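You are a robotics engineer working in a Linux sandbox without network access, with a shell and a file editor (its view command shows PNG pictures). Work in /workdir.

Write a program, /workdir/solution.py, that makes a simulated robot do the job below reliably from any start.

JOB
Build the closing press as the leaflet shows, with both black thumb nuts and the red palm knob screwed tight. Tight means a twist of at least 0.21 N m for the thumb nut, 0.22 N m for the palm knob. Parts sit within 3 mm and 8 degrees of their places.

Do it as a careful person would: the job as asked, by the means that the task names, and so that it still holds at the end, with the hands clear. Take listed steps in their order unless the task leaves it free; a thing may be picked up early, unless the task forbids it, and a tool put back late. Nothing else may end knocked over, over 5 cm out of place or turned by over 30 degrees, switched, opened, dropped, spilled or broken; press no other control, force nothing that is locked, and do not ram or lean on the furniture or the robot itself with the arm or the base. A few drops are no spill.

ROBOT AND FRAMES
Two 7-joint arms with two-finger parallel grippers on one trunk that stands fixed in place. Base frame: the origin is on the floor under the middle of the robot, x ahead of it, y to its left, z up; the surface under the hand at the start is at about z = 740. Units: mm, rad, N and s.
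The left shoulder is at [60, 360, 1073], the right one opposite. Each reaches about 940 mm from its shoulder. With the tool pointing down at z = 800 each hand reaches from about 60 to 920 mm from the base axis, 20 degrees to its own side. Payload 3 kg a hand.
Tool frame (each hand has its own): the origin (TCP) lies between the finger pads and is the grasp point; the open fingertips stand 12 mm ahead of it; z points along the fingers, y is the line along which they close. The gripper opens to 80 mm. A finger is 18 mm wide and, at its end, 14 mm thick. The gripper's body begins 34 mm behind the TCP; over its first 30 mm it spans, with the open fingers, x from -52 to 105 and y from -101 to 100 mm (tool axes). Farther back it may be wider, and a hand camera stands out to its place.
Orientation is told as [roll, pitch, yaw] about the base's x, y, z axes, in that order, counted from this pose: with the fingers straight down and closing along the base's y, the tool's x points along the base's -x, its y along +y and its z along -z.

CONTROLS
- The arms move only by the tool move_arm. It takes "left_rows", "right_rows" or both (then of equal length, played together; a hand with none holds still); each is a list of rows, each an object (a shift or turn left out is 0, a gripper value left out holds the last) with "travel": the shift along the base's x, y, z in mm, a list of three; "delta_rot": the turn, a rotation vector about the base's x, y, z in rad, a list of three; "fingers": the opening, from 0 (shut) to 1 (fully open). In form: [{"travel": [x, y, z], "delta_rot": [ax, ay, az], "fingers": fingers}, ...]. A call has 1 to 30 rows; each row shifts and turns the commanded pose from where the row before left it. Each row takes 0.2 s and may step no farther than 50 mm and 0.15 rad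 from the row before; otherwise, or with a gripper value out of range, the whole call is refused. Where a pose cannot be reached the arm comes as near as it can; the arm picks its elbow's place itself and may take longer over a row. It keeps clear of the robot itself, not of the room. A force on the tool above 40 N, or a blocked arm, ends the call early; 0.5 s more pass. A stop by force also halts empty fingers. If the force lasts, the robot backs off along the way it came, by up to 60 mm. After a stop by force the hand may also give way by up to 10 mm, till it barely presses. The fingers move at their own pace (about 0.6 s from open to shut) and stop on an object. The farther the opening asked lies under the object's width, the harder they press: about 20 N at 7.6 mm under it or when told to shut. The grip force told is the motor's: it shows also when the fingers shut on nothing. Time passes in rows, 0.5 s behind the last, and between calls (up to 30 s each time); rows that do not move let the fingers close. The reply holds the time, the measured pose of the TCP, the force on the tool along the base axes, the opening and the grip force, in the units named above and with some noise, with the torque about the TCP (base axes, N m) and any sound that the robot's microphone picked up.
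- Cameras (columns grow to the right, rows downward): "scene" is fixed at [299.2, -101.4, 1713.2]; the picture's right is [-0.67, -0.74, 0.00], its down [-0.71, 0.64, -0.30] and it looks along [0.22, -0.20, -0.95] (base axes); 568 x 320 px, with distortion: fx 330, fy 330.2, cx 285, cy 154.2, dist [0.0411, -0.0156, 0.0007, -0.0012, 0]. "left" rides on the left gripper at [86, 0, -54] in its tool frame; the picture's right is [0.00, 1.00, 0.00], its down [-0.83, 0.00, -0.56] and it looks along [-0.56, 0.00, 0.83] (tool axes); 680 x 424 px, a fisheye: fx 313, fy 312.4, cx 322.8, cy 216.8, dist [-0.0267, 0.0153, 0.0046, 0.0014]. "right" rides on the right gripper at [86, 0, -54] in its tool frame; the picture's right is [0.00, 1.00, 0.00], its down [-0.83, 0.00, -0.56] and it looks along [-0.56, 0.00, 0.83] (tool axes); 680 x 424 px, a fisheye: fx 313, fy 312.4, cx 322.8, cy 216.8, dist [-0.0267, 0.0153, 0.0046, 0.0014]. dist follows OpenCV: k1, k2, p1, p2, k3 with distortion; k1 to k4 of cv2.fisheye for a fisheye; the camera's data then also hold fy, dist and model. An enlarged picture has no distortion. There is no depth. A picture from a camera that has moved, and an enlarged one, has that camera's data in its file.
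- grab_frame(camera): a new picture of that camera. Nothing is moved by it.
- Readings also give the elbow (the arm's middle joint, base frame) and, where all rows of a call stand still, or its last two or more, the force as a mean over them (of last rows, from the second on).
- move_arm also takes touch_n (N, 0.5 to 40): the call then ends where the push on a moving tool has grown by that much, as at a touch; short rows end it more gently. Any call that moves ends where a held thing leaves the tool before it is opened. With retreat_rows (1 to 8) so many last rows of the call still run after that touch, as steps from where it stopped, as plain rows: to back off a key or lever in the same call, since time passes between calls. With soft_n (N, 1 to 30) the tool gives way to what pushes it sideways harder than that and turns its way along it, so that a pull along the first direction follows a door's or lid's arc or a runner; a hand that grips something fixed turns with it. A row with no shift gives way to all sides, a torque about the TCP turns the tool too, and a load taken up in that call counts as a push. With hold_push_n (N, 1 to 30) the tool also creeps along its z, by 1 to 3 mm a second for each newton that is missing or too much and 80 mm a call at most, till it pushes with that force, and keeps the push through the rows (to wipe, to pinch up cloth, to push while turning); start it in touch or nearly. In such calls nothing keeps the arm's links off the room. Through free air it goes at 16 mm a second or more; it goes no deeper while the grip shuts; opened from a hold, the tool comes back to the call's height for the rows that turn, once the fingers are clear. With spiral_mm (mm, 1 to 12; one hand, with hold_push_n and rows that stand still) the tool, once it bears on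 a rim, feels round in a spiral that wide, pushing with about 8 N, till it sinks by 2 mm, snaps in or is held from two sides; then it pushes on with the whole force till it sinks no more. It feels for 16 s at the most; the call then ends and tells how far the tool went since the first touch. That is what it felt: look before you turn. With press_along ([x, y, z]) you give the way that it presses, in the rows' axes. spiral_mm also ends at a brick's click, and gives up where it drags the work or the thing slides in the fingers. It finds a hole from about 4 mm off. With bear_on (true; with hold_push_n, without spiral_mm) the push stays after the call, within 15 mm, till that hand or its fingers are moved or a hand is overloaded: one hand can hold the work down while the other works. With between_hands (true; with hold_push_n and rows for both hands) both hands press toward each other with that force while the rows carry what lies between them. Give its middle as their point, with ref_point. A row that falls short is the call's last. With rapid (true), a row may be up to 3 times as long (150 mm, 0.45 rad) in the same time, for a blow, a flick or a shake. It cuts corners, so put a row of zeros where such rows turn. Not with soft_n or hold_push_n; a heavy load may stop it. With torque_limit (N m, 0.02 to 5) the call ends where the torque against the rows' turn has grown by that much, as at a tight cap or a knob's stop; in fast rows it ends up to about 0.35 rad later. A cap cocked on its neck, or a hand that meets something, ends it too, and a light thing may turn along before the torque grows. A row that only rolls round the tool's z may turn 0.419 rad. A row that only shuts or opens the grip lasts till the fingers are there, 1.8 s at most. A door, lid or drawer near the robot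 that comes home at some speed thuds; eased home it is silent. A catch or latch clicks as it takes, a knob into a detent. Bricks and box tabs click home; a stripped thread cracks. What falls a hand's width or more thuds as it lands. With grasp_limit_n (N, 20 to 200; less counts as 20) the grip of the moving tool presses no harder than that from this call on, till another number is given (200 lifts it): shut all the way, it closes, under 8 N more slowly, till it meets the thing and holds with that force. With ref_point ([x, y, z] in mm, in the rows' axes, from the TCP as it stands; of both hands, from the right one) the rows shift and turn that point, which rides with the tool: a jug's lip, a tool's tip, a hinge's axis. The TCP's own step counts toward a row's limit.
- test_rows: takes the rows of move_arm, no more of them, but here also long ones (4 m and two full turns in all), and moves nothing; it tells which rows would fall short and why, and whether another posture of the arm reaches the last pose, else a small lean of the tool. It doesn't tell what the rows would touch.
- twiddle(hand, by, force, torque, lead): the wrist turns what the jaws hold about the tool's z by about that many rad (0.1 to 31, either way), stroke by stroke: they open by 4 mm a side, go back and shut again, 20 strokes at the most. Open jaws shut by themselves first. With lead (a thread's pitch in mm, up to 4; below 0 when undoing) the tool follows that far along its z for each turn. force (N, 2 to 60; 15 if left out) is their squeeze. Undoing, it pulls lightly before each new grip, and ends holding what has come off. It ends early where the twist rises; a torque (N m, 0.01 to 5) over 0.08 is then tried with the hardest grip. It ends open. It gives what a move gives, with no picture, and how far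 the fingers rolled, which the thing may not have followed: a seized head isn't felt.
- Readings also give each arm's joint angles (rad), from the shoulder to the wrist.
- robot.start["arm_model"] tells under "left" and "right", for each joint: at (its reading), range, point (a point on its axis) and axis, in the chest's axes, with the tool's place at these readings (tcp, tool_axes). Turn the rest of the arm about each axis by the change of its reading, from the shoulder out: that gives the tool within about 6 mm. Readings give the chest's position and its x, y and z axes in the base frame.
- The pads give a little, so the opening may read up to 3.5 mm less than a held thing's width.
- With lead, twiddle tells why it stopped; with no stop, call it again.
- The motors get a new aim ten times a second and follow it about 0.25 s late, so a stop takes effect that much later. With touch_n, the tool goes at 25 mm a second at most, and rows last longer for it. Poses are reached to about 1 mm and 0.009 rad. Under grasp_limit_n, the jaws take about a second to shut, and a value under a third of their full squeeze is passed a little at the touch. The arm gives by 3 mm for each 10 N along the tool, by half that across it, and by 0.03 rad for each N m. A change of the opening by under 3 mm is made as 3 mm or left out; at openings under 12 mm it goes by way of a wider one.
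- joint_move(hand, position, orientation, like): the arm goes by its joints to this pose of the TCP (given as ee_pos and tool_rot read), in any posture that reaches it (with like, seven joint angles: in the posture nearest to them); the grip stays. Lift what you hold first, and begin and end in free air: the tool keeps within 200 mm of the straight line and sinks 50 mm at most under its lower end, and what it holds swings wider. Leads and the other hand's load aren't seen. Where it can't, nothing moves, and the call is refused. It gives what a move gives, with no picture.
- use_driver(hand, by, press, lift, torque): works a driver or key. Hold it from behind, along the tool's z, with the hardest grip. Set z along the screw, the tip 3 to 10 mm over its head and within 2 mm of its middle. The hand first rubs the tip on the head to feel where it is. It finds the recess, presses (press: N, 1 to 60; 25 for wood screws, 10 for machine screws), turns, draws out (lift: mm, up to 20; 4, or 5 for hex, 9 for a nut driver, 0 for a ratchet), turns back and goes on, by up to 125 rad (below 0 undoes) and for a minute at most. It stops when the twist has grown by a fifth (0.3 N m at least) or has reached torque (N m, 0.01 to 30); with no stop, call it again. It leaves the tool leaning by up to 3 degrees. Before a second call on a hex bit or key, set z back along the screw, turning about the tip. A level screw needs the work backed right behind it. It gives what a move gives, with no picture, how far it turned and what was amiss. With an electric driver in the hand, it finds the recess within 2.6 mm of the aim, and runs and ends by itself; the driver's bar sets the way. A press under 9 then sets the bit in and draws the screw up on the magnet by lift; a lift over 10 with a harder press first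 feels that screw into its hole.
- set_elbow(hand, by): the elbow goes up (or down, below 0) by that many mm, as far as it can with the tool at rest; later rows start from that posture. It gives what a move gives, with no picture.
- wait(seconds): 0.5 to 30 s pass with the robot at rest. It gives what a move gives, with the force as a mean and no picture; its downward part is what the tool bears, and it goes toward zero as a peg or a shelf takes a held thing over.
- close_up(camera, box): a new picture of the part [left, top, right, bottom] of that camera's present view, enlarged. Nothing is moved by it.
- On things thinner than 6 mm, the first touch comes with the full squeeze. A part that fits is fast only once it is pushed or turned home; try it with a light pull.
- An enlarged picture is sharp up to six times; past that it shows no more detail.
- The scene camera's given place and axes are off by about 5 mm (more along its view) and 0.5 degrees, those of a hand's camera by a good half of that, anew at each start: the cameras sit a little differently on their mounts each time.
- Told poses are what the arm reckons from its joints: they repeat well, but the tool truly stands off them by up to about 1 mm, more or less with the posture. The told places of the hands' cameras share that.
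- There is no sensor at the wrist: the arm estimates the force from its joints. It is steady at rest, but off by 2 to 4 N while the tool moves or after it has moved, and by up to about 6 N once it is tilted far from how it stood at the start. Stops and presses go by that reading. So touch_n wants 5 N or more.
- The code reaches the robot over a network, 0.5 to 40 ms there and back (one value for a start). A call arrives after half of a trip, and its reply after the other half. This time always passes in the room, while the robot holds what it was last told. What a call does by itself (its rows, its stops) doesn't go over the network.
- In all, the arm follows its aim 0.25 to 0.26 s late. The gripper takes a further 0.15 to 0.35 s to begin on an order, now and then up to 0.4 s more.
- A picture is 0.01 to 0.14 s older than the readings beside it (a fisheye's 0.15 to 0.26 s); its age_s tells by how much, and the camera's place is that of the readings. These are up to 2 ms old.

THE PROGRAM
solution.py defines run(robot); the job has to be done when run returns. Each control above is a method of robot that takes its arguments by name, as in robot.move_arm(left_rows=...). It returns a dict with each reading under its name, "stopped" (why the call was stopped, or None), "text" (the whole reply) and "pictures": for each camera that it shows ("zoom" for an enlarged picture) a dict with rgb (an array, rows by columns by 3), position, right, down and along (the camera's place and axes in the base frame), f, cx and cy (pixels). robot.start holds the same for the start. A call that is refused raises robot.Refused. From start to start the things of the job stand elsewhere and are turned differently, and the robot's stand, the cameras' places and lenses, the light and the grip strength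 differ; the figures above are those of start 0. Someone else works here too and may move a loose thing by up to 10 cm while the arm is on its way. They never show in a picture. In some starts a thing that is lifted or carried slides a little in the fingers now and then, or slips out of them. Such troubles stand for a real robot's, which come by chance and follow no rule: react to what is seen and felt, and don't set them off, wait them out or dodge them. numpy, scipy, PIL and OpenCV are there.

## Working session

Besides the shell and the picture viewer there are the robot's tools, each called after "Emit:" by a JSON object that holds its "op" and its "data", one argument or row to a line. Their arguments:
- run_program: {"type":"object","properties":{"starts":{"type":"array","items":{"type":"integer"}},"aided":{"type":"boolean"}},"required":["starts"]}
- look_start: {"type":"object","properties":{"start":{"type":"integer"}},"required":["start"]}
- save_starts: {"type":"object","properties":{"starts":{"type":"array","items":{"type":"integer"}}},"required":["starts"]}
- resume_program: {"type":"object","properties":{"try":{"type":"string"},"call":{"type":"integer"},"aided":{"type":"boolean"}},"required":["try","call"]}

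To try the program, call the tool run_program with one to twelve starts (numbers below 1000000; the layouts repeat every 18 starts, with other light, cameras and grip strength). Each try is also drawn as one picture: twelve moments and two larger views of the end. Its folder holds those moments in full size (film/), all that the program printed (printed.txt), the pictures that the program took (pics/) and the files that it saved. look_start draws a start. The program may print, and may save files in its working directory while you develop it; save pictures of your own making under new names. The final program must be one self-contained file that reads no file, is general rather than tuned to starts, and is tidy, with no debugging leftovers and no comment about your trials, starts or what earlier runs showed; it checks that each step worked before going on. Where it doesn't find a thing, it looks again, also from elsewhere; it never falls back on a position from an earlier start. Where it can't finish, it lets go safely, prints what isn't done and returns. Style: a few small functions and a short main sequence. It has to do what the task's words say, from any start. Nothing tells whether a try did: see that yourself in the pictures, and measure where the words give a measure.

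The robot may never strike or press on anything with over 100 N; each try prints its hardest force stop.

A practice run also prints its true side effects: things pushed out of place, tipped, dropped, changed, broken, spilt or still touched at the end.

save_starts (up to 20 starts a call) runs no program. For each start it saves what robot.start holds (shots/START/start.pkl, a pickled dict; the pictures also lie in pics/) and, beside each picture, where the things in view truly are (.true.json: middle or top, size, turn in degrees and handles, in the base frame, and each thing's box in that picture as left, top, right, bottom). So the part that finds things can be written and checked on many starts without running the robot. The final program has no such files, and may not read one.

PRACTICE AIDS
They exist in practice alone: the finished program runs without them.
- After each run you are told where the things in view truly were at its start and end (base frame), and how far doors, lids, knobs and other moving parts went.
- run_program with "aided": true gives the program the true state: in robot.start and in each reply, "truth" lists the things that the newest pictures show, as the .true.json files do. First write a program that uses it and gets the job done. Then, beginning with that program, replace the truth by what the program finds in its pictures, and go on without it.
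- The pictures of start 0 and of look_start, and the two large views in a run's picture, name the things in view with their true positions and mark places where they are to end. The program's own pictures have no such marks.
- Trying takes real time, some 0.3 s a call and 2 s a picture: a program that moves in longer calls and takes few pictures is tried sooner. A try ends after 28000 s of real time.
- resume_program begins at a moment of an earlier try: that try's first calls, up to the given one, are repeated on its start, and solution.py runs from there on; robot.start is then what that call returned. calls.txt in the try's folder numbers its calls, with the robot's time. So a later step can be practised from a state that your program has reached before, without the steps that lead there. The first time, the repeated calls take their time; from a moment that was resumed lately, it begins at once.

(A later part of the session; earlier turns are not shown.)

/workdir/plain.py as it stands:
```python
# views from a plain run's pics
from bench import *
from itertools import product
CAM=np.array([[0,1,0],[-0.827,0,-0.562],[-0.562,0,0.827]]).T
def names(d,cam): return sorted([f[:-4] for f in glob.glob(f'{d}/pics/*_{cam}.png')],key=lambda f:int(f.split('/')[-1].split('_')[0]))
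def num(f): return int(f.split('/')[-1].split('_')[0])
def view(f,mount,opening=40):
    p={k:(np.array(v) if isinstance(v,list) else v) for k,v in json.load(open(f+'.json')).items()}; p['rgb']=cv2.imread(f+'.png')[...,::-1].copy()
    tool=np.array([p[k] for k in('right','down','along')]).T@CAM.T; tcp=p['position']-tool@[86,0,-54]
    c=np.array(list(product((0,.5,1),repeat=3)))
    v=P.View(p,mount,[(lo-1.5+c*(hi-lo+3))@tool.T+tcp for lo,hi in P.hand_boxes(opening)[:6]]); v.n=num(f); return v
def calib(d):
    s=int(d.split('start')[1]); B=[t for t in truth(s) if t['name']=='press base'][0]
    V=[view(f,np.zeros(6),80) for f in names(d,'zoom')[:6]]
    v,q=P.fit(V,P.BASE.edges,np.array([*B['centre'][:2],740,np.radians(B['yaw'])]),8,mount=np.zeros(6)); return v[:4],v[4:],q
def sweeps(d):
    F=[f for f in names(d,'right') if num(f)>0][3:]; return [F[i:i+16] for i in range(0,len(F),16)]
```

```bash
cd /workdir; sed -n 420,730p press.py
```

```text
    patch = cv2.morphologyEx(patch, cv2.MORPH_CLOSE, np.ones((7, 7)))
    for outline in cv2.findContours(patch, cv2.RETR_EXTERNAL, cv2.CHAIN_APPROX_NONE)[0]:
        centre, sides, angle = cv2.minAreaRect(np.float32(corner + 0.5 * outline[:, 0, ::-1]))
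        if np.linalg.norm(centre - guess[:2]) < 20 and 30 < max(sides) < 42 and 18 < min(sides) < 27:
            return np.r_[centre, guess[2], np.radians(angle + 90 * (sides[1] > sides[0]))]
    return None


def relief(views, corner, extent):
    """The top edges of whatever stands on the table: each line of sight keeps its best focused point."""
    shape, levels = [int(side / 2) for side in extent], TABLE + np.arange(0, 140, 4)
    points, strength = [], []
    for z in levels:
        sharp = cv2.blur(np.linalg.norm(focus(views, corner, shape, 2, z)[0], axis=2), (2, 2))
        cells = np.argwhere(sharp > 0.4)
        points.append(np.c_[corner + 2 * cells - 1, np.full(len(cells), z)])
        strength.append(sharp[sharp > 0.4])
    points, strength = np.vstack(points), np.concatenate(strength)
    wins = seen = 0
    for view in views:
        at = tuple(np.round(view.project(points)).astype(int)[:, ::-1].clip(0, np.array(view.image.shape[:2]) - 1).T)
        best = np.zeros(view.image.shape[:2], np.float32)
        np.maximum.at(best, at, strength)
        visible = (view.image[..., 3][at] > 0) & (at[0] > 0)
        wins, seen = wins + visible * (strength > 0.85 * cv2.dilate(best, None)[at]), seen + visible
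    points = points[(wins >= np.maximum(0.65 * seen, 4)) & (strength > 0.45) & (points[:, 2] > TABLE + 12)]
    return points[cKDTree(points).query_ball_point(points, 12, return_length=True) > 30]


def candidates(views, kinds, points, corner, extent, floor=TABLE):
    """Finds of all postures of the given kinds; those amid other things count for less."""
    found, points = [], points[points[:, 2] > floor + 10]
    for posture in (posture for kind in dict.fromkeys(kinds) for posture in postures(kind)):
        for score, kind, pose in detect(views, posture, corner, extent, floor):
            around = (covers(kind, pose, points, 18) & ~covers(kind, pose, points, 7)).sum() if score > 0.1 else 0
            found.append((score / (1 + (around / 4 / (sum(kind.size) + 50)) ** 4), kind, pose))
    return [item for item in found if item[0] > 0.1]


def nearest_edges(view, rim, reach):
    """For each point of an outline: the picture's edge beside it, the way across in mm a pixel, and its weight."""
    at = view.project(rim[:, :3])
    along = view.project(rim[:, :3] + 0.1 * np.c_[-rim[:, 4], rim[:, 3], 0 * rim[:, 3]]) - at
    along /= np.linalg.norm(along, axis=1, keepdims=True)
    across = np.c_[along[:, 1], -along[:, 0]]
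    scale = view.picture["f"] / np.linalg.norm(rim[:, :3] - view.position, axis=1).mean()
    blur = max(1.0, 0.1 * reach * scale)
    offsets = np.arange(-int(reach * scale + 3 * blur), int(reach * scale + 3 * blur) + 1)
    lines = at[:, None] + offsets[:, None] * across[:, None]
    profile = np.mean([cv2.remap(view.image, np.float32(lines + side * scale * along[:, None]), None, cv2.INTER_LINEAR)
                       for side in (-0.4, -0.2, 0, 0.2, 0.4)], axis=0)
    step = 2.5 * blur * np.linalg.norm(ndimage.gaussian_filter1d(profile[..., :3], blur, axis=1, order=1), axis=2)
    peaks = (step[:, 1:-1] >= step[:, :-2]) & (step[:, 1:-1] > step[:, 2:])
    merit = peaks * (step / (step + 0.12) * np.exp(-0.5 * (offsets / (reach * scale)) ** 2))[:, 1:-1]
    pick = merit.argmax(1) + 1
    before, peak, after = (step[np.arange(len(rim)), pick + k] for k in (-1, 0, 1))
    offset = offsets[pick] + np.clip(0.5 * (before - after) / np.minimum(before - 2 * peak + after, -1e-9), -1, 1)
    weight = peak ** 2 / (peak ** 2 + 0.08 ** 2)
    return at + offset[:, None] * across, across / scale, np.where(profile[..., 3].min(1) > 0.99, weight, 0)


def fit(views, edges, guess, reach, lift=0.2, mount=None):
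    """Fits an outline, and if asked the camera's mount, to the pictures' edges.

    Gives the pose (followed by the mount) and the share of the visible outline that lies on an edge,
    counted in the direction in which it is least."""
    start = values = np.r_[guess, [] if mount is None else mount]
    spread = np.array([30, 30, lift, 1, 3, 3, 3, 0.005, 0.005, 0.005])[:len(start)]
    pull = 0.15 * np.sqrt(len(edges))

    def misses(values):
        points = placed(edges, values)[:, :3]
        for view in views if mount is not None else ():
            view.remount(values[4:])
        return np.concatenate([((view.project(points) - at) * across).sum(1) for view, (at, across, _) in zip(views, found)])

    for reach in np.geomspace(reach, 0.8, 5):
        found = [nearest_edges(view, placed(edges, values), reach) for view in views]
        weight = np.concatenate([item[2] for item in found])
        values = least_squares(lambda v: np.r_[weight * misses(v), pull * (v - start) / spread], values, x_scale=spread,
                               loss=lambda e: robust(e, len(start)), f_scale=0.2 * reach, max_nfev=15).x
    normals = np.tile(edges[:, 3:], (len(views), 1))
    good, visible = ((normals.T * share) @ normals for share in (weight * (np.abs(misses(values)) < 0.4), 0.9 * (weight > 0) + 0.1))
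    return values, eigvalsh(good, visible)[0]


def measure(views, kind, guess, reach, lift=0.2, need=all):
    """A part's pose near a guess, or None if its outline does not show there in all, or any, of the pictures."""
    pose = fit(views, kind.edges, guess, reach, lift)[0]
    return pose if need(fit([view], kind.edges, pose, 1.2)[1] > 0.18 for view in views) else None


def robust(squares, exempt):
    """Cauchy loss with its derivatives, but plain squares for the last few terms."""
    loss = np.array([np.log1p(squares), 1 / (1 + squares), -1 / (1 + squares) ** 2])
    loss[:, -exempt:] = [squares[-exempt:], np.ones(exempt), np.zeros(exempt)]
    return loss


# ---------------------------------------------------------------- choosing a grasp

def covers(kind, pose, points, margin):
    """Which points lie over a part or within a margin of it."""
    local = (points[:, :2] - pose[:2]) @ np.array([heading(pose[3])[:2], heading(pose[3] + np.pi / 2)[:2]]).T
    return (np.abs(local) < np.array(kind.size) / 2 + margin).all(1)


def columns(points, pose):
    """Points that fill the space under the given tops, around a part."""
    points = points[np.linalg.norm(points[:, :2] - pose[:2], axis=1) < 310]
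    points = (points[:, None] - np.outer(np.arange(0, 160, 12), [0, 0, 1])).reshape(-1, 3)
    return points[points[:, 2] > pose[2]]


def holding(pose, grip, yaw, tilt):
    """The hand's pose on a part."""
    return np.r_[pose[:3] + grip.along * heading(yaw) + [0, 0, grip.tips + 12 * np.cos(tilt) + 5 * abs(np.sin(tilt))], yaw, tilt]


def square_to(kind, pose, grip, yaw):
    """The hand's yaw nearest to the given one that suits a grip on a part."""
    return yaw if kind.round else nearest(pose[3] + grip.turn, yaw, kind.period)


def approaches(kind, grip, tilt, pose, known, clutter):
    """The best hand poses on a part for one grip and tilt, as (cost, pose), cheapest first."""
    known, clutter = (points[points[:, 2] > pose[2] + (grip.tips - 1 if tilt < 0.7 else 0)] for points in (known, clutter))
    wish = 12 if pose[2] < TABLE + 5 else 7
    found = []
    for yaw in np.arange(-2.6, 4.4, 0.15) if kind.round else (-2.3, 0.8, 3.9):
        hand = holding(pose, grip, square_to(kind, pose, grip, yaw), tilt)
        effort = max(strain(hand), strain(raised(hand)) - 0.5)
        room = gaps(hand, grip.opening, known).min(initial=forearm(hand)[2] - FOREARM - TABLE) if effort < 1.3 else 0
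        if room > 0.35 * wish:
            crowd = np.maximum(8 - gaps(hand, grip.opening, clutter), 0).sum() / (35 if kind.lean else 100)
            found.append((max(wish - room, 0) ** 2 / 16 + crowd + 3 * effort ** 2 + 0.1 * abs(hand[3] - 0.8), hand))
    return sorted(found, key=lambda item: item[0])[:3]


def ways(kind, result):
    """The grips and tilts, at the start and at the end, with which a part is moved or else stood up."""
    if result is kind:
        return [((grip, tilt),) * 2 for grip, tilt in product(kind.grips, (0, 0.15, -0.15, 0.3, -0.3, 0.45, 0.6))]
    grip = kind.grips[0]
    return [((grip, SLANT), (Grip(grip.width, kind.size[0] / 2 - grip.along - 10.5, 5), SLANT + kind.lean))]


def moves(kind, result, here, there):
    """The ways to take a part here and let it go there, as (cost, grip, the hand's first pose, its last pose)."""
    for (grip, tilt), last in ways(kind, result):
        starts = approaches(kind, grip, tilt, *here)
        for start, end in product(starts, approaches(result, *last, *there) if starts else ()):
            yield start[0] + end[0] + 4 * abs(tilt) + 1.5 * (grip is not kind.grips[0]), grip, start[1], end[1]


# ---------------------------------------------------------------- the job

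class Job:
    def __init__(self, robot):
        self.robot, self.arm = robot, Arm(robot)
        self.lens, self.mount = robot.start["pictures"]["right"], np.zeros(6)
        self.base, self.bench, self.clutter, self.bumps = None, None, np.zeros((0, 3)), []
        self.loose, self.missing, self.done = [], [], []
        self.load, self.taken_at, self.surveys, self.attempt = [], None, 0, 0

    def go(self, *poses, **options):
        if not self.arm.move(*poses, **options):
            raise Failed(f"the arm was stopped: {self.arm.stopped}")

    def built(self):
        return [(kind, slot(self.base, kind, along)) for kind, _, along in self.done]

    def parts(self):
        return [(BASE, self.base)] + self.built() + self.loose

    # ------------------------------------------------------------ looking

    def look(self, part=None):
        """A picture of the hand's camera: the whole of it, or enlarged around a part."""
        arm = self.arm
        corners = np.array(list(product((0, 0.5, 1), repeat=3)))
        boxes = [low - 1.5 + corners * (high - low + 3) for low, high in hand_boxes(arm.opening)[:6]]
        hidden = [box @ arm.tool.T + arm.pose[:3] for box in boxes + self.load]
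        if part is None:
            return View(self.robot.grab_frame(camera="right")["pictures"]["right"], self.mount, hidden)
        points = placed(part[0].edges, part[1])[:, :3]
        hidden += [body(*other, points[0, 2]) for other in self.built() if body(*other)[0, 2] > points[0, 2] + 1]
        rays = (points - arm.pose[:3]) @ arm.tool - [86, 0, -54]
        at = pixels(self.lens, rays @ np.array([[0, 1, 0], [-0.827, 0, -0.562], [-0.562, 0, 0.827]]).T)
        half = min(np.ptp(at, axis=0).max() / 2 + 30, 205)
        centre = np.clip((at.min(0) + at.max(0)) / 2, half, np.array(self.lens["rgb"].shape[1::-1]) - half)
        picture = self.robot.close_up(camera="right", box=[*(centre - half).tolist(), *(centre + half).tolist()])
        return View(picture["pictures"]["zoom"], self.mount, hidden)

    def views_from(self, poses, part=None):
        views = []
        for pose in poses:
            self.go(pose)
            views.append(self.look(part))
        return views

    def views_beside(self, hand, part):
        """Two views from either side of a hand pose, at travel height and with the fingers out of the way."""
        middle = raised(hand) + np.r_[100 * max(np.sin(hand[4]), 0) * heading(hand[3]), 0, 0]
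        side = np.r_[55 * heading(hand[3] + np.pi / 2), 0, 0]
        return self.views_from(sorted((middle + side, middle - side), key=lambda p: apart(p, self.arm.aim)), part)

    def find_base(self):
        """Finds the base from high up, then looks at it from all sides to learn how the camera sits."""
        for x in (400, 520, 330):
            views = self.views_from([np.array([x + dx, y, 1080, 0, 0.2]) for dx, y in ((0, -520), (70, -350), (0, -180))])
            for score, _, pose in detect(views, BASE, np.array([200, -700]), (720, 720))[:1]:
                if score > 0.2 and self.calibrate(pose):
                    return
        raise Failed("the base was not found")

    def calibrate(self, pose):
        stands = [(0, 0, -110), (0, 0, 110), (-1.5, 50, 0), (0, 30, 0), (1.5, 50, 0), (3.0, 50, 0)]
        views = self.views_from([np.r_[pose[:2] - (back * heading(yaw) + side * heading(yaw + np.pi / 2))[:2], 910, yaw, 0]
                                 for yaw, back, side in stands], (BASE, pose))
        values, quality = fit(views, BASE.edges, pose, 8, mount=self.mount)
        if quality > 0.3:
            self.base, self.mount = values[:4], values[4:]
        return quality > 0.3

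    def sweep(self):
        """Pictures of the table around the press, from another direction each time."""
        self.arm.unwind()
        yaw = (1.45, 1.15, 1.8)[self.surveys % 3]
        self.surveys += 1
        poses = []
        for i, y in enumerate(self.base[1] + np.linspace(-330, 420, 16)):
            near, far = (SHOULDER[0] + np.sqrt(max(r ** 2 - (y - SHOULDER[1]) ** 2, 200 ** 2)) for r in (320, 730))
            near, far = max(near, self.base[0] - 200), min(far, self.base[0] + 130)
            poses.append(np.array([near + (far - near) * (0.5 + 0.5 * np.sin(1.8 * i)), y, 985, yaw, 0.3]))
        return self.views_from(poses)

    def survey(self):
        """Notes where the press stands, the loose parts that are still needed, and whatever else is on the table."""
        views = self.sweep()
        for score, _, pose in detect(views, BASE, self.base[:2] - 230, (460, 460))[:1]:
            pose = fit(views, BASE.edges, np.r_[pose[:3], nearest(pose[3], self.base[3], np.pi)], 4)[0]
            if score > 0.2 and np.abs((pose - self.base) * [1, 1, 0, 100]).max() > 2.5:
                self.base = pose
        area = self.base[:2] - [300, 390], (600, 820)
        points = relief(views, *area)
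        self.loose, self.missing = [], [kind for kind, _, _ in STEPS[len(self.done):]]
        self.accept(views, candidates(views, self.missing, points, *area))
        for flat, pose in self.parts():
            if flat.flat and (small := [kind for kind in self.missing if not kind.flat]):
                self.accept(views, candidates(views, small, points, pose[:2] - 150, (300, 300), pose[2] + flat.top))
        self.note_clutter(points)
        self.arm.unwind()

    def accept(self, views, found):
        """Takes the best finds for the missing parts, the flat ones first since others may have fallen on them."""
        found = sorted(found, key=lambda item: -self.credit(*item))[:60]
        for score, kind, pose in sorted(found, key=lambda item: not item[1].flat):
            if kind.upright in self.missing and self.rests(pose):
                sure = score > 0.38 and not kind.lean and not (kind in UPTURNED and self.surveys > 1)
                part = (kind, fit(views, kind.edges, pose, 2.5)[0]) if sure else self.identify(kind, pose)
                if part and self.rests(part[1]):
                    self.loose.append(part)
                    self.missing.remove(kind.upright)

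    def rests(self, pose):
        """Whether a loose part can be at a pose: on the free table or on top of a flat part, but not in its place."""
        kind, _, along = STEPS[len(self.done)]
        below = [(at[2] + other.top, other.flat) for other, at in self.parts() if covers(other, at, pose[None], 4)[0]]
        floor, flat = max(below, default=(TABLE, True))
        return flat and abs(pose[2] - floor) < 3 and not covers(kind, slot(self.base, kind, along), pose[None], 0)[0]

    def credit(self, score, kind, pose):
        """A find's score, but less for a weak one that lies where something other than a part was seen before."""
        return score if score > 0.25 else score / (1 + min(covers(kind, pose, self.clutter, 0).sum() / 4, 3))

    def note_clutter(self, points):
        """Keeps the tops of all that is not a part, and the stretch of the table that the parts show to be there."""
        self.bench = self.bench or Delaunay(np.vstack([tops(*part)[:, :2] for part in self.parts()]))
        for other in self.parts():
            points = points[~covers(*other, points, 8)]
        points = points[np.argsort(-points[:, 2])]
        self.clutter = points[np.unique(points[:, :2] // 5, axis=0, return_index=True)[1]]

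    def identify(self, kind, guess):
        """Looks straight down on a doubtful find; gives the part as it stands or lies there, or None."""
        views, half = self.views_from([looking_down(guess, 265)], (kind, guess)), kind.size[0] / 2 + 30
        if kind.upright is SPRING and (pose := lying_spring(views[0], guess)) is not None:
            return postures(SPRING)[1], pose
        area = guess[:2] - half, (2 * half, 2 * half), guess[2]
        found = [item for posture in postures(kind.upright) for item in detect(views, posture, *area)]
        for score, kind, pose in sorted(found, key=lambda item: -item[0]):
            grey = max(np.abs(kind.colour[1:])) < 0.5
            if score > (0.32 if grey else 0.2) and np.linalg.norm(pose[:2] - guess[:2]) < kind.size[1] / 2 + 11:
                pose, quality = fit(views, kind.edges, pose, 2)
                either_way = kind.round and kind.upright in UPTURNED
                if quality < (0.45 if either_way else 0.2):
                    continue
                if either_way:
                    kind = self.way_up(kind.upright, pose)
                if kind.lean and kind.upright is NEST:
                    turns = np.arange(0, 6, np.pi / 2 if kind.size[1] > 20 else np.pi)
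                    pose = max((pose + [0, 0, 0, turn] for turn in turns), key=lambda at: self.hollow(kind, at))
                return kind, pose
        return None

    def way_up(self, kind, pose):
        """The posture of a standing nut or knob: upside down, its boss shows."""
        other = UPTURNED[kind]
        views = self.views_from([looking_down(pose, 195, 95)], (other, pose))
        return other if fit(views, other.studs[0], pose, 2)[1] > 0.3 else kind
```

```bash
cd /workdir; sed -n 730,1020p press.py
```

```text
        return other if fit(views, other.studs[0], pose, 2)[1] > 0.3 else kind

    def hollow(self, kind, pose):
        """How much darker the middle of a fallen nest's -x side is than its border, as at the open end."""
        stand = np.r_[pose[:2] - 175 * heading(pose[3])[:2], 1010, nearest(pose[3], bearing(pose) + 0.785, 2 * np.pi), 0]
        if strain(stand) > 1:
            return 0.06
        across = (kind.size[1] / 2 - 1.5) * np.array([-1, -0.3, 0.3, 1])
        face = np.array([[-kind.size[0] / 2, y, kind.top / 2 + 2, 0, 0] for y in across])
        light = self.views_from([stand], (kind, pose))[0].sample(placed(face, pose)[:, :3])[:, 0]
        return light[[0, 3]].min() - light[1:3].mean()

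    def over_place(self, kind, guide, along, grip, hand):
        """Measures the part that gives a place, and with it the press; corrects the hand's pose for letting go there."""
        guess = slot(self.base, guide, 0)
        pose = measure(self.views_beside(hand, (guide, guess)), guide, guess, 4, need=any)
        if pose is None:
            raise Failed(f"the {guide.name} is no longer where it was")
        self.base = slot(pose, BASE, 0)
        goal = letting_go(pose, kind, along)
        return holding(goal, grip, square_to(kind, goal, grip, hand[3]), hand[4])

    def seated(self, kind, along, hand):
        """Whether the pictures show a part at its place in the press; each attempt looks from another side."""
        goal, hand = slot(self.base, kind, along), hand + [0, 0, 0, 0.3 * (self.attempt % 3), 0]
        self.arm.rise()
        pose = measure(self.views_beside(hand, (kind, goal)), kind, goal, 2.5, lift=5)
        return pose is not None and np.abs((pose - goal) * [1, 1, 1.2, 0 if kind.round else 25]).max() < 3

    # ------------------------------------------------------------ planning

    def space(self, pose, but):
        """A pose with the parts and the clutter that stand around it."""
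        others = np.vstack([tops(*part) for part in self.parts() if part is not but] + self.bumps)
        return pose, columns(others, pose), columns(self.clutter, pose)

    def plan(self, parts, result, goal, limit=15):
        """Chooses one of the parts, a grip, and hand poses to take it and to set it down that keep clear of all else.

        After a failed attempt some chance is added, so that the same choice is not made again and again."""
        chance = np.random.default_rng(self.attempt)
        choices = [(*move, part) for part in parts
                   for move in moves(part[0], result, self.space(part[1], part), self.space(goal, part))]
        choices.sort(key=lambda choice: choice[0] + chance.uniform(0, max(self.attempt - 1, 0)))
        for cost, grip, start, end, part in choices[:8]:
            if cost < limit and self.arm.reaches(raised(start, start[2] + 60), start, raised(end), end):
                return part, grip, start, end
        return None

    def on_bench(self, places, margin):
        """Which places lie amid where the parts stood, and so on the table, with a share of the way out to spare."""
        return self.bench.find_simplex(places[:, :2] + margin * (places[:, :2] - self.base[:2])) >= 0

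    def free_spots(self, part, result):
        """Poses on the table with room for a part and for the hand around it, the best first: handy ones, and others."""
        grid = np.array(list(product(np.arange(200, 900, 15), np.arange(-800, 100, 15))), float)
        grid = grid[self.on_bench(grid, 0.04) & ~np.any([covers(*other, grid, 0) for other in self.parts()], axis=0)]
        turns = [0] if result.round else np.arange(0, result.period - 0.1, np.pi / (4 if result.lean else 2))
        spots = np.array([[*at, TABLE, self.base[3] + turn] for at in grid for turn in turns])
        points = np.vstack([tops(*other) for other in self.parts() if other is not part] + [self.clutter])
        room = cKDTree(points[:, :2]).query([tops(result, spot)[::3, :2] for spot in spots])[0].min(1)
        headroom = cKDTree(points[points[:, 2] > TABLE + 50, :2]).query(spots[:, :2])[0]
        awkward = np.maximum(abs(np.linalg.norm(spots[:, :2] - SHOULDER[:2], axis=1) - 520), 180)
        merit = np.minimum(room, 50) + 0.3 * np.minimum(headroom, 110) + 25 * self.on_bench(spots, 0.18) - 0.5 * awkward
        best, chosen = np.argsort(-merit), []
        for spot in spots[best[room[best] > 18]]:
            if len(chosen) < 25 * len(turns) + 15 and all(np.linalg.norm((spot - at) * [1, 1, 0, 50]) > 35 for at in chosen):
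                chosen.append(spot)
        handy = np.array([self.handy(part, result, spot) for spot in chosen], bool)
        return np.array(chosen)[handy], () if result.lean and result is part[0] else np.array(chosen)[~handy]

    def handy(self, part, result, spot):
        """Whether a part can be taken on from a spot: by the slanted hand if it is still to be turned, else to its place."""
        here = self.space(spot, part)
        if result.lean:
            return any(cost < 4 for cost, _ in approaches(result, result.grips[0], SLANT, *here))
        along = next(along for kind, _, along in STEPS[len(self.done):] if kind is result)
        return any(move[0] < 8 for move in moves(result, result, here, self.space(letting_go(self.base, result, along), part)))

    # ------------------------------------------------------------ handling

    def take(self, part, grip, hand):
        """Measures a loose part from close by and lifts it; gives the grip as it came out."""
        (kind, pose), arm = part, self.arm
        hover = max(tops(kind, pose)[:, 2].max(), hand[2]) + 30
        self.go(raised(hand), opening=grip.opening)
        if not kind.lean:
            pose = measure([self.look(part)] + self.views_from([raised(hand, hover)], part), kind, pose, 3)
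        if pose is None:
            raise Failed(f"the {kind.name} is no longer where it was")
        hand = holding(pose, grip, square_to(kind, pose, grip, hand[3]), hand[4])
        self.go(raised(hand, arm.aim[2]))
        arm.move(hand, step=4, touch_n=10)
        if apart(arm.pose, hand) > 3.5:
            tips = np.array(list(product((-12, 0, 12), np.array([-1, 1]) * (grip.opening / 2 + 7), [10])))
            self.bumps.append(tips @ arm.tool.T + arm.pose[:3])
            raise Failed(f"the fingers did not get round the {kind.name}")
        arm.fingers(0)
        self.loose = [other for other in self.loose if other is not part]
        self.load, self.taken_at = [(body(kind, pose) - arm.pose[:3]) @ arm.tool], hand
        error = arm.pose[:3] - hand[:3]
        self.check_grip(kind, grip)
        arm.rise()
        self.check_grip(kind, grip)
        return replace(grip, along=grip.along + error @ heading(hand[3]), tips=grip.tips + error[2])

    def holds(self, grip):
        return -4.5 < self.arm.opening - grip.width < 2.5

    def check_grip(self, kind, grip):
        if not self.holds(grip):
            raise Failed(f"the {kind.name} is not in the fingers")

    def release(self, opening):
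        self.arm.fingers(opening)
        self.load = []

    def set_down(self, hand):
        """Stands what the hand holds on the table."""
        arm = self.arm
        arm.rise()
        self.go(raised(hand), raised(hand, hand[2] + SLIDE + 7), step=25)
        for touch in (7, 9):
            arm.move(raised(hand, hand[2] - 8), step=2, touch_n=touch)
            if arm.pose[2] < hand[2] + SLIDE:
                break
        self.release(arm.opening + 11)
        arm.move(raised(arm.aim, arm.aim[2] + 30), step=8)
        arm.rise()

    def put_back(self):
        """Frees the hand after a trouble."""
        if self.load and self.arm.opening > 4:
            self.set_down(self.taken_at)
        elif self.arm.gripping:
            self.release(self.arm.opening + 9)
        self.load = []

    def shift(self, part, result, away=None):
        """Puts a loose part on a free spot, in the given posture and away from a place; False if there is no way to."""
        handy, others = self.free_spots(part, result)
        for limit, spot in [*product((7, 15), handy), *product((7, 15), others)]:
            if (away is None or np.linalg.norm((spot - away)[:2]) > 130) and (plan := self.plan([part], result, spot, limit)):
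                self.take(*plan[:3])
                self.set_down(plan[3])
                self.arm.unwind()
                self.loose.append(self.identify(result, spot) or (result, spot))
                return True
        return False

    def prepare(self, kind):
        """Stands up a fallen part, or moves one that cannot be taken as it is, or else its neighbour, to a free spot."""
        wanted = [part for part in self.loose if part[0].upright is kind]
        if not wanted:
            raise Failed(f"no {kind.name} was found")
        around = [part for part in self.loose if covers(*wanted[0], tops(*part), 45).any() and part[0].upright is not kind]
        if not (any(self.shift(part, part[0].turned) for part in wanted if part[0].lean)
                or any(self.shift(part, part[0]) for part in wanted)
                or any(self.shift(part, part[0], wanted[0][1]) for part in around)):
            self.bumps = []
            raise Failed(f"the {kind.name} cannot be reached")

    def lower(self, kind, hand):
        """Lowers the held part to a hand pose. Where it stops short it is on a rim, or is in and has slid in the fingers."""
        arm, entry = self.arm, hand[2] + kind.entry - kind.let_go
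        self.go(raised(hand), raised(hand, entry + SLIDE + 4))
        for _ in range(4):
            arm.move(raised(hand, hand[2] - 1.5), step=2.5, touch_n=7)
            touch = arm.pose[2]
            if touch < hand[2] + 1.2:
                return
            inside = arm.feel_in() or touch < entry - 3.5
            if inside and touch - 1.5 < arm.pose[2] < hand[2] + SLIDE:
                return
            if arm.pose[2] > touch - 1.5:
                break
            hand = np.r_[arm.pose[:2], hand[2:]]
        raise Failed(f"the {kind.name} did not go in")

    def bring(self, kind, guide, along):
        """Takes a part to its place and lets it go there; gives the grip and the hand's pose."""
        for _ in range(7):
            if plan := self.plan([part for part in self.loose if part[0] is kind], kind, letting_go(self.base, kind, along)):
                break
            self.prepare(kind)
        else:
            raise Failed(f"the {kind.name} cannot be brought to its place")
        grip = self.take(*plan[:3])
        hand = self.over_place(kind, guide, along, grip, plan[3])
        self.check_grip(kind, grip)
        self.lower(kind, hand)
        self.check_grip(kind, grip)
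        self.release(grip.opening)
        return grip, hand

    def jog(self, grip, hand):
        """Takes hold again of a part that is not home and feels it in."""
        self.go(raised(hand), raised(hand, hand[2] + 40), opening=grip.opening)
        self.go(hand, step=4, touch_n=10)
        self.arm.fingers(0)
        if self.holds(grip):
            self.arm.feel_in()
        self.release(grip.opening)

    def run_down(self, kind, lead):
        """Turns a nut or the knob down its stud till it is snug, and rolls the open hand back."""
        arm, yaw = self.arm, self.arm.aim[3]
        for _ in range(5):
            arm.take(self.robot.twiddle(hand="right", by=31, force=20, torque=SNUG, lead=lead))
            if arm.stopped:
                break
        snug = "torque asked for" in arm.stopped or "too hard" in arm.stopped
        self.release(kind.grips[0].opening)
        self.go(np.r_[arm.pose[:3], yaw, 0])
        if not snug:
            raise Failed(f"the {kind.name} did not get snug")

    def nip(self, kind, hand, torque):
        """Turns a snug nut or knob on with the hardest grip; True if the twist rose to the given torque."""
        arm, grip = self.arm, kind.grips[0]
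        self.go(hand)
        arm.fingers(0)
        self.check_grip(kind, grip)
        arm.take(self.robot.move_arm(right_rows=[{"delta_rot": [0, 0, -0.035]}] * 20, torque_limit=torque))
        tight = "torque grew" in arm.stopped
        self.release(grip.opening)
        return tight

    def screw(self, kind, along, travel):
        """Screws a nut or the knob tight that has about the given way to go down its stud."""
        arm, goal = self.arm, slot(self.base, kind, along)
        hand = holding(goal + [0, 0, 2, 0], kind.grips[0], bearing(goal) + 1.8, 0)
        if not travel:
            self.go(raised(hand), opening=kind.grips[0].opening)
        self.go(raised(hand, hand[2] + travel), step=10)
        self.run_down(kind, PITCH if travel else 0.1)
        hand[:2] = arm.pose[:2]
        for torque in NIPS:
            if self.nip(kind, hand, torque):
                print(f"The {kind.name} is tightened to {torque} N m.")
                arm.rise()
                return
        raise Failed(f"the {kind.name} did not get tight")

    def build_in(self, kind, guide, along):
        """One step of the leaflet. After a trouble the table is looked over afresh, and the step is taken up again."""
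        left, threaded, self.bumps = None, kind in (NUT, KNOB), []
        for self.attempt in range(TRIES):
            try:
                if self.attempt or not self.surveys:
                    self.put_back()
                    self.survey()
                if fresh := not (left and kind in self.missing):
                    left = None
                    left = self.bring(kind, guide, along)
                else:
                    left = left[0], self.over_place(kind, guide, along, *left)
                if threaded:
                    self.screw(kind, along, fresh * (kind.let_go - kind.seat))
                    self.over_place(kind, guide, along, *left)
                elif not fresh and not self.seated(kind, along, left[1]):
                    self.jog(*left)
                if not self.seated(kind, along, left[1]):
                    raise Failed(f"the {kind.name} is not at its place")
                return self.done.append((kind, guide, along))
            except (Failed, self.robot.Refused) as trouble:
                print(f"Looking again: {trouble}.")
        raise Failed(f"the {kind.name} could not be built in")


def park_left(robot):
    way = np.array([450, 300, 1120]) - robot.start["left_ee_pos"]
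    robot.move_arm(left_rows=[{"travel": (way / 14).tolist()}] * 14)


def run(robot):
    job = Job(robot)
    try:
        park_left(robot)
        job.find_base()
        for step in STEPS:
            job.build_in(*step)
        job.arm.unwind()
        print("The press is built.")
    except (Failed, robot.Refused) as trouble:
        print(f"Stopped: {trouble}. Not done: {', '.join(step[0].name for step in STEPS[len(job.done):])}.")
        with suppress(Failed, robot.Refused):
            job.put_back()
            job.arm.rise()
```

```bash
cd /workdir; cat t5.py; echo -----; cat fstat.py; echo ------; cat simplan.py
```

```text
from plain import *
np.set_printoptions(precision=2,suppress=True,linewidth=200)
d='runs/024_start190'; base,mount,q=calib(d); print(base,q)
S=sweeps(d); print(len(S))
views=[view(f,mount,40) for f in S[-2]]
Z=[f for f in names(d,'zoom') if num(S[-2][-1])<num(f)<num(S[-1][0])]; print([num(f) for f in Z])
zv=[view(f,mount,40) for f in Z]
class A:
    def reaches(s,*p): return True
    def unwind(s): pass
j=P.Job.__new__(P.Job); j.arm=A(); j.base=base; j.done=P.STEPS[:8]; j.bumps=[]; j.attempt=2; j.surveys=3; j.clutter=np.zeros((0,3)); j.mount=mount
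T=truth(190); j.bench=P.Delaunay(np.array([t['centre'][:2] for t in T if t['name'] in KINDS]+[[265,-573]]))
j.sweep=lambda:views
def vf(poses,part=None):
    return [min(zv,key=lambda v:np.linalg.norm(v.position-(poses[0][:3]+P.axes(poses[0])@[86,0,-54])))]
j.views_from=vf; j.survey()
print([(k.name,p[[0,1,3]]) for k,p in j.loose],[k.name for k in j.missing])
pickle.dump((base,[(k.name,p) for k,p in j.loose],j.clutter,j.bench),open('t5.pkl','wb'))
part=[p for p in j.loose if p[0].upright is P.SPRING][0]
for flip in (0,np.pi):
  pose=part[1]+[0,0,0,flip]; here=j.space(pose,part)
  for g in part[0].grips:
    row=[]
    for t in (-.55,-.3,-.15,0,.15,.3,.45,.6):
        h=P.holding(pose,g,P.square_to(part[0],pose,g,P.bearing(pose)+.785),t); a=P.approaches(part[0],g,t,*here)
        kn=here[1][here[1][:,2]>740+g.tips-1]
        row.append('%4.0f s%.1f %4s'%(P.gaps(h,g.opening,kn).min(),P.strain(h),'%.1f'%a[0][0] if a else '-'))
    print('%.1f %5.1f %4.1f'%(h[3],g.along,g.turn),'|'.join(row))
-----
# offline: share of random falls from which no grip at all is found
from ev import *
import time,os,copy
CL={}
for d in sorted(glob.glob('runs/01[2-4]*/survey.pkl')+glob.glob('runs/01[56]*/survey.pkl')): CL[int(d.split('start')[1].split('/')[0])%18]=pickle.load(open(d,'rb'))
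class G(P.Grip):
    slack=0
    @property
    def opening(s): return s.width+9+s.slack
def mk(w,t,a,turn,slack=0): g=G(w,t,a,turn); g.slack=slack; return g
def ok(k,grips,here,lim=11):
    for tilt in (0,.15,-.15,.3,-.3,.45,.6):
        for g in grips:
            a=P.approaches(k,g,tilt,*here)
            if a and a[0][0]+4*abs(tilt)<lim: return True
    return False
N=0; bad={}
for s in map(int,sys.argv[1:]):
    rng=np.random.default_rng(s); s%=18
    j=P.Job.__new__(P.Job); j.done=[]; j.attempt=0; T=truth(s)
    ps=lambda t:np.array([*t['centre'][:2],740,np.radians(t['yaw'])])
    j.base=ps([t for t in T if t['name']=='press base'][0]); j.loose=[(KINDS[t['name']],ps(t)) for t in T if t['name'] in KINDS]
    j.clutter=CL[s][3]; j.loose+=[(P.KNOB,p) for n,p in CL[s][2] if n=='palm knob']; j.bench=None; j.bumps=[]; j.note_clutter(j.clutter.copy())
    for i,(k,g,al) in enumerate(P.STEPS):
        c=[p for p in j.loose if p[0] is k]; part=c[rng.integers(len(c))]; j.loose=[o for o in j.loose if o is not part]
        if not k.flat:
          for rep in range(3):
            fk=[f for f in P.postures(k)[1:] if not f.round]; fk=fk[rng.integers(len(fk))]
            pts=np.vstack([P.tops(*o) for o in j.parts()]+[j.clutter])
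            for _ in range(100):
                pose=part[1]+np.r_[rng.normal(0,33,2),0,rng.uniform(0,6.3)]
                if not P.covers(fk,pose,pts,1).any() and not any(P.covers(*o,pose[None],0)[0] for o in j.parts()): break
            N+=1; here=j.space(pose,None); g0=fk.grips[0]
            a=P.approaches(fk,g0,P.SLANT,*here)
            if (a and a[0][0]<9) or ok(fk,fk.grips,here): continue
            keep=j.loose; j.loose=[o for o in keep if not P.covers(fk,pose,P.tops(*o),45).any()]; free=j.space(pose,None); j.loose=keep
            A=[mk(g0.width,g0.tips,a,t) for t in (0,np.pi) for a in (0,-8,8,-14,14)]
            B=[mk(g0.width,g0.tips,a,t+sk,32*abs(sk)) for t in (0,np.pi) for a in (0,-8,8) for sk in (.3,-.3,.6,-.6)]
            C=[mk(fk.size[0],g0.tips,a,t+sk,20*abs(sk)) for t in (np.pi/2,-np.pi/2) for a in (0,-5,5) for sk in (0,.3,-.3)]
            r=(ok(fk,fk.grips,free),ok(fk,A,here),ok(fk,B,here),ok(fk,C,here),ok(fk,A+B+C,free))
            print(s,fk.name,pose[[0,1,3]].round(1),'r%.0f'%np.linalg.norm(pose[:2]-P.SHOULDER[:2]),'dbase%.0f'%np.linalg.norm(pose[:2]-j.base[:2]),''.join('nABCF'[i] if x else '-' for i,x in enumerate(r)),flush=True)
        j.done.append((k,g,al))
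print('N',N)
------
# offline check of the planner on all layouts (true part poses, clutter from surveys); FALL=n topples n parts
from ev import *
import time,os
class A:
    def reaches(s,*p): return True
    def unwind(s): pass
CL={}
for d in sorted(glob.glob('runs/01[2-4]*/survey.pkl')+glob.glob('runs/01[56]*/survey.pkl')): CL[int(d.split('start')[1].split('/')[0])%18]=pickle.load(open(d,'rb'))
FALL=int(os.environ.get('FALL',0))
for s in map(int,sys.argv[1:]):
    rng=np.random.default_rng(s); s0=s; s%=18
    j=P.Job.__new__(P.Job); j.arm=A(); j.done=[]; j.attempt=0; T=truth(s)
    ps=lambda t:np.array([*t['centre'][:2],740,np.radians(t['yaw'])])
    j.base=ps([t for t in T if t['name']=='press base'][0]); j.loose=[(KINDS[t['name']],ps(t)) for t in T if t['name'] in KINDS]
    j.clutter=CL[s][3]
    j.loose+=[(P.KNOB,p) for n,p in CL[s][2] if n=='palm knob']
    j.bench=None; j.bumps=[]; j.note_clutter(j.clutter.copy())
    out=[]; t0=time.time()
    def take(part,grip,hand): j.loose=[o for o in j.loose if o is not part]; out.append('MOVE %s t%.2f str%.1f'%(part[0].name,hand[4],P.strain(hand))); return grip
    j.take=take; j.set_down=lambda h:out.append('to t%.2f str%.1f'%(h[4],P.strain(h))); j.identify=lambda k,p:(k,p)
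    falls=set(rng.choice([1,2,3,4,5,6,7,8,12,13,15],FALL,replace=False))
    for i,(k,g,al) in enumerate(P.STEPS):
        goal=P.slot(j.base,k,al)+[0,0,k.let_go-k.seat,0]
        if i in falls and any(p[0] is k for p in j.loose):
            part=[p for p in j.loose if p[0] is k][0]; fk=P.postures(k)[1:]; fk=fk[rng.integers(len(fk))]
            j.loose=[o for o in j.loose if o is not part]
            for _ in range(100):
                pose=part[1]+np.r_[rng.normal(0,30,2),0,rng.uniform(0,6.3)]
                pts=np.vstack([P.tops(*o) for o in j.parts()]+[j.clutter])
                if not P.covers(fk,pose,pts,3).any() and not P.covers(P.BASE,j.base,pose[None],0)[0]: break
            j.loose.append((fk,pose)); out.append('[FALL %s]'%fk.name)
        try:
            for _ in range(7):
                plan=j.plan([p for p in j.loose if p[0] is k],k,goal)
                if plan: break
                j.prepare(k)
            part,grip,a,b=plan
            r=[]
            for h,q in((a,part[1]),(b,goal)):
                c=j.space(q,part)[1]; r.append(P.gaps(h,grip.opening,c[c[:,2]>q[2]+grip.tips-1]).min(initial=99))
            st=max(P.strain(a),P.strain(b))
            if abs(a[4])>0.2 or r[0]<7 or r[1]<3.5 or st>0.6 or (grip is not k.grips[0] and k is not P.BLOCK): out.append('%s g%d t%.2f room %.0f/%.0f str %.1f/%.1f'%(k.name.split()[-1],k.grips.index(grip),a[4],*r,P.strain(a),P.strain(b)))
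            j.loose=[o for o in j.loose if o is not part]
        except (P.Failed,TypeError) as e: out.append('FAIL %s %s'%(k.name,e))
        j.done.append((k,g,al))
    print(s0,'%.0fs'%(time.time()-t0),'; '.join(out),flush=True)
```

```bash
cd /workdir; cat sol_stage.py | tail -90; echo ------; cat devrun.py | tail -50; echo
```

```text
# dev: the whole job, with parts put into awkward postures first
import sys,os; sys.path.insert(0,'/workdir'); sys.dont_write_bytecode=True
import press as P, devrun, numpy as np, copy
S=int(os.getcwd().split('start')[-1].split('/')[0])
PLAN={162:{10:'up',15:'up'},163:{10:'bar',15:'lean'},164:{10:'up',15:'up'},165:{10:'up',15:'side'},166:{12:'base',15:'up'},170:{10:'up',15:'lean'},167:{3:'plate',10:'side',15:'lean'},169:{10:'up',12:'bar',15:'up'}}
def turn(job,make,result):
    for _ in range(3):
        part=job.loose.pop(); job.loose.append(make(part))
        if job.shift(job.loose[-1],result): return
        if not job.shift(job.loose[-1],job.loose[-1][0]): break
    raise P.Failed('no turn')
def stage(job,kind,mode):
    part=[p for p in job.loose if p[0] is kind][0]
    if mode in('bar','plate','base'):
        fk,fp=[p for p in job.parts() if p[0] is {'bar':P.BAR,'plate':P.PLATE,'base':P.BASE}[mode]][0]
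        for part in [p for p in job.loose if p[0] is kind]:
            for a,b in {'bar':[(18,0),(-18,0)],'plate':[(52,0),(-52,0)],'base':[(95,36),(95,-36),(-95,36),(-95,-36)]}[mode]:
                goal=fp+np.r_[(a*P.heading(fp[3])+b*P.heading(fp[3]+np.pi/2))[:2],fk.top,0]
                if plan:=job.plan([part],kind,goal):
                    job.take(*plan[:3]); job.set_down(plan[3]); print('STAGED',mode,goal); return
        raise P.Failed('no perch')
    job.loose=[o for o in job.loose if o is not part]+[part]
    k=copy.copy(kind); k.lean=0.95 if mode=='lean' else 1.35 if kind is P.NUT else 1.55; k.grips=[P.Grip(kind.size[0],3 if kind is P.NUT else 14,-2)]
    lying=P.LYING_NUT if kind is P.NUT else P.LYING_KNOB
    turn(job,lambda p:(k,p[1]),lying); print('STAGED side',job.loose[-1][0].name,job.loose[-1][0].size,job.loose[-1][1])
    if mode!='up': return
    def rev(p):
        r=copy.copy(p[0]); r.lean=1.4; r.grips=[P.Grip(r.size[1],7,-3 if kind is P.NUT else 3)]+p[0].grips[1:]
        return r,p[1]+[0,0,0,np.pi]
    turn(job,rev,P.UPTURNED[kind]); print('STAGED up',job.loose[-1][0].name,job.loose[-1][1])
def run(robot):
    b0=P.Job.build_in; todo=dict(PLAN.get(S,{}))
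    def build_in(job,kind,guide,along):
        if mode:=todo.pop(len(job.done),None):
            job.survey()
            try: stage(job,kind,mode)
            except (P.Failed,IndexError) as e: print('HARNESS',e); job.put_back()
            job.survey()
        return b0(job,kind,guide,along)
    P.Job.build_in=build_in
    devrun.main(P,robot,held_pics=False)
------
            o=m0(views,kind,guess,reach,*a,**k); k.pop('need',0); p=f0(views,kind.edges,guess,reach,*a,**k)[0]
            q=[f0([v],kind.edges,p,1.2)[1] for v in views]
        finally: P.fit=fit
        pickle.dump(([v.n for v in views],kind.name,kind.edges,guess,reach,a,k,(p,np.mean(q))),open('f%03d.pkl'%nf[0],'wb'))
        print('  meas f%03d'%nf[0],kind.name,'v%d-%d'%(views[0].n,views[-1].n),p,'d',(p-guess)*[1,1,1,57.3],'q',np.array(q),'NONE' if o is None else ''); nf[0]+=1; return o
    P.measure=measure
    def wrap(name):
        m=getattr(P.Job,name)
        def show(a):
            if isinstance(a,P.Kind): return a.name
            if isinstance(a,(tuple,list)): return '('+' '.join(show(b) for b in a)+')'
            if isinstance(a,P.Grip): return 'Grip(%.0f,%.1f,%.1f,%.2f)'%(a.width,a.tips,a.along,a.turn)
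            if isinstance(a,np.ndarray) and a.size>8: return 'arr'
            return str(a)
        def w(s,*a,**k):
            print(('STEP' if name=='build_in' else ' >'+name),'t%.0f #%d'%(r.t,r.n),show(a)); t=time.process_time()
            try: o=m(s,*a,**k)
            except P.Failed as e: print(' FAILED',name,e); raise
            if o is not None or name in('plan','identify'): print(' <'+name,show(o),'cpu %.1f'%(time.process_time()-t))
            if name=='survey':
                print(' loose',show(s.loose)); print(' missing',show(s.missing))
                pickle.dump((s.base,s.mount,[(k.name,p) for k,p in s.loose],s.clutter),open('survey%s.pkl'%('' if s.surveys==1 else s.surveys),'wb'))
            return o
        setattr(P.Job,name,w)
    for name in 'find_base survey identify way_up hollow plan take set_down put_back shift prepare jog over_place lower screw seated build_in'.split():
        if hasattr(P.Job,name): wrap(name)
    if held_pics:
        c0=P.Job.check_grip; nh=[0]
        def cg(s,kind,grip):
            pic=r.close_up(camera='right',box=[173,124,473,424])['pictures']['zoom']
            pickle.dump((pic,s.mount,kind.name,(grip.width,grip.tips,grip.along,grip.turn),s.arm.pose,s.arm.tool,s.arm.opening,r.t),open('h%03d.pkl'%nh[0],'wb'))
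            print('  held h%03d'%nh[0],kind.name,s.arm.opening); nh[0]+=1
            return c0(s,kind,grip)
        P.Job.check_grip=cg
    return r
def main(P,robot,**k):
    r=instrument(P,robot,**k)
    try: P.run(r); print('END t%.0f'%r.t)
    except TimeoutError: print('CRASH timeout')
    except Exception: print('CRASH',traceback.format_exc()); raise

def probe(P,job,kind):
    """loosening torque curve"""
    a=job.arm; r=job.robot
    a.fingers(0); T=[]
    for i in range(14):
        o=r.r.move_arm(right_rows=[{"delta_rot":[0,0,0.02 if i else 0]},{},{}]); r.n+=1
        T.append((o['right_tool_rot'][2],o['right_torque'][2]))
    a.take(o); T=np.array(T); print('PROBE',kind.name,'gf',o['right_grip_force'],'op',o['right_opening'],'ang',(np.unwrap(T[:,0])-T[0,0]).round(3).tolist(),'T',T[:,1].tolist())
    a.take(r.twiddle(hand="right",by=31,force=20,torque=P.TWIST,lead=1.25))
```

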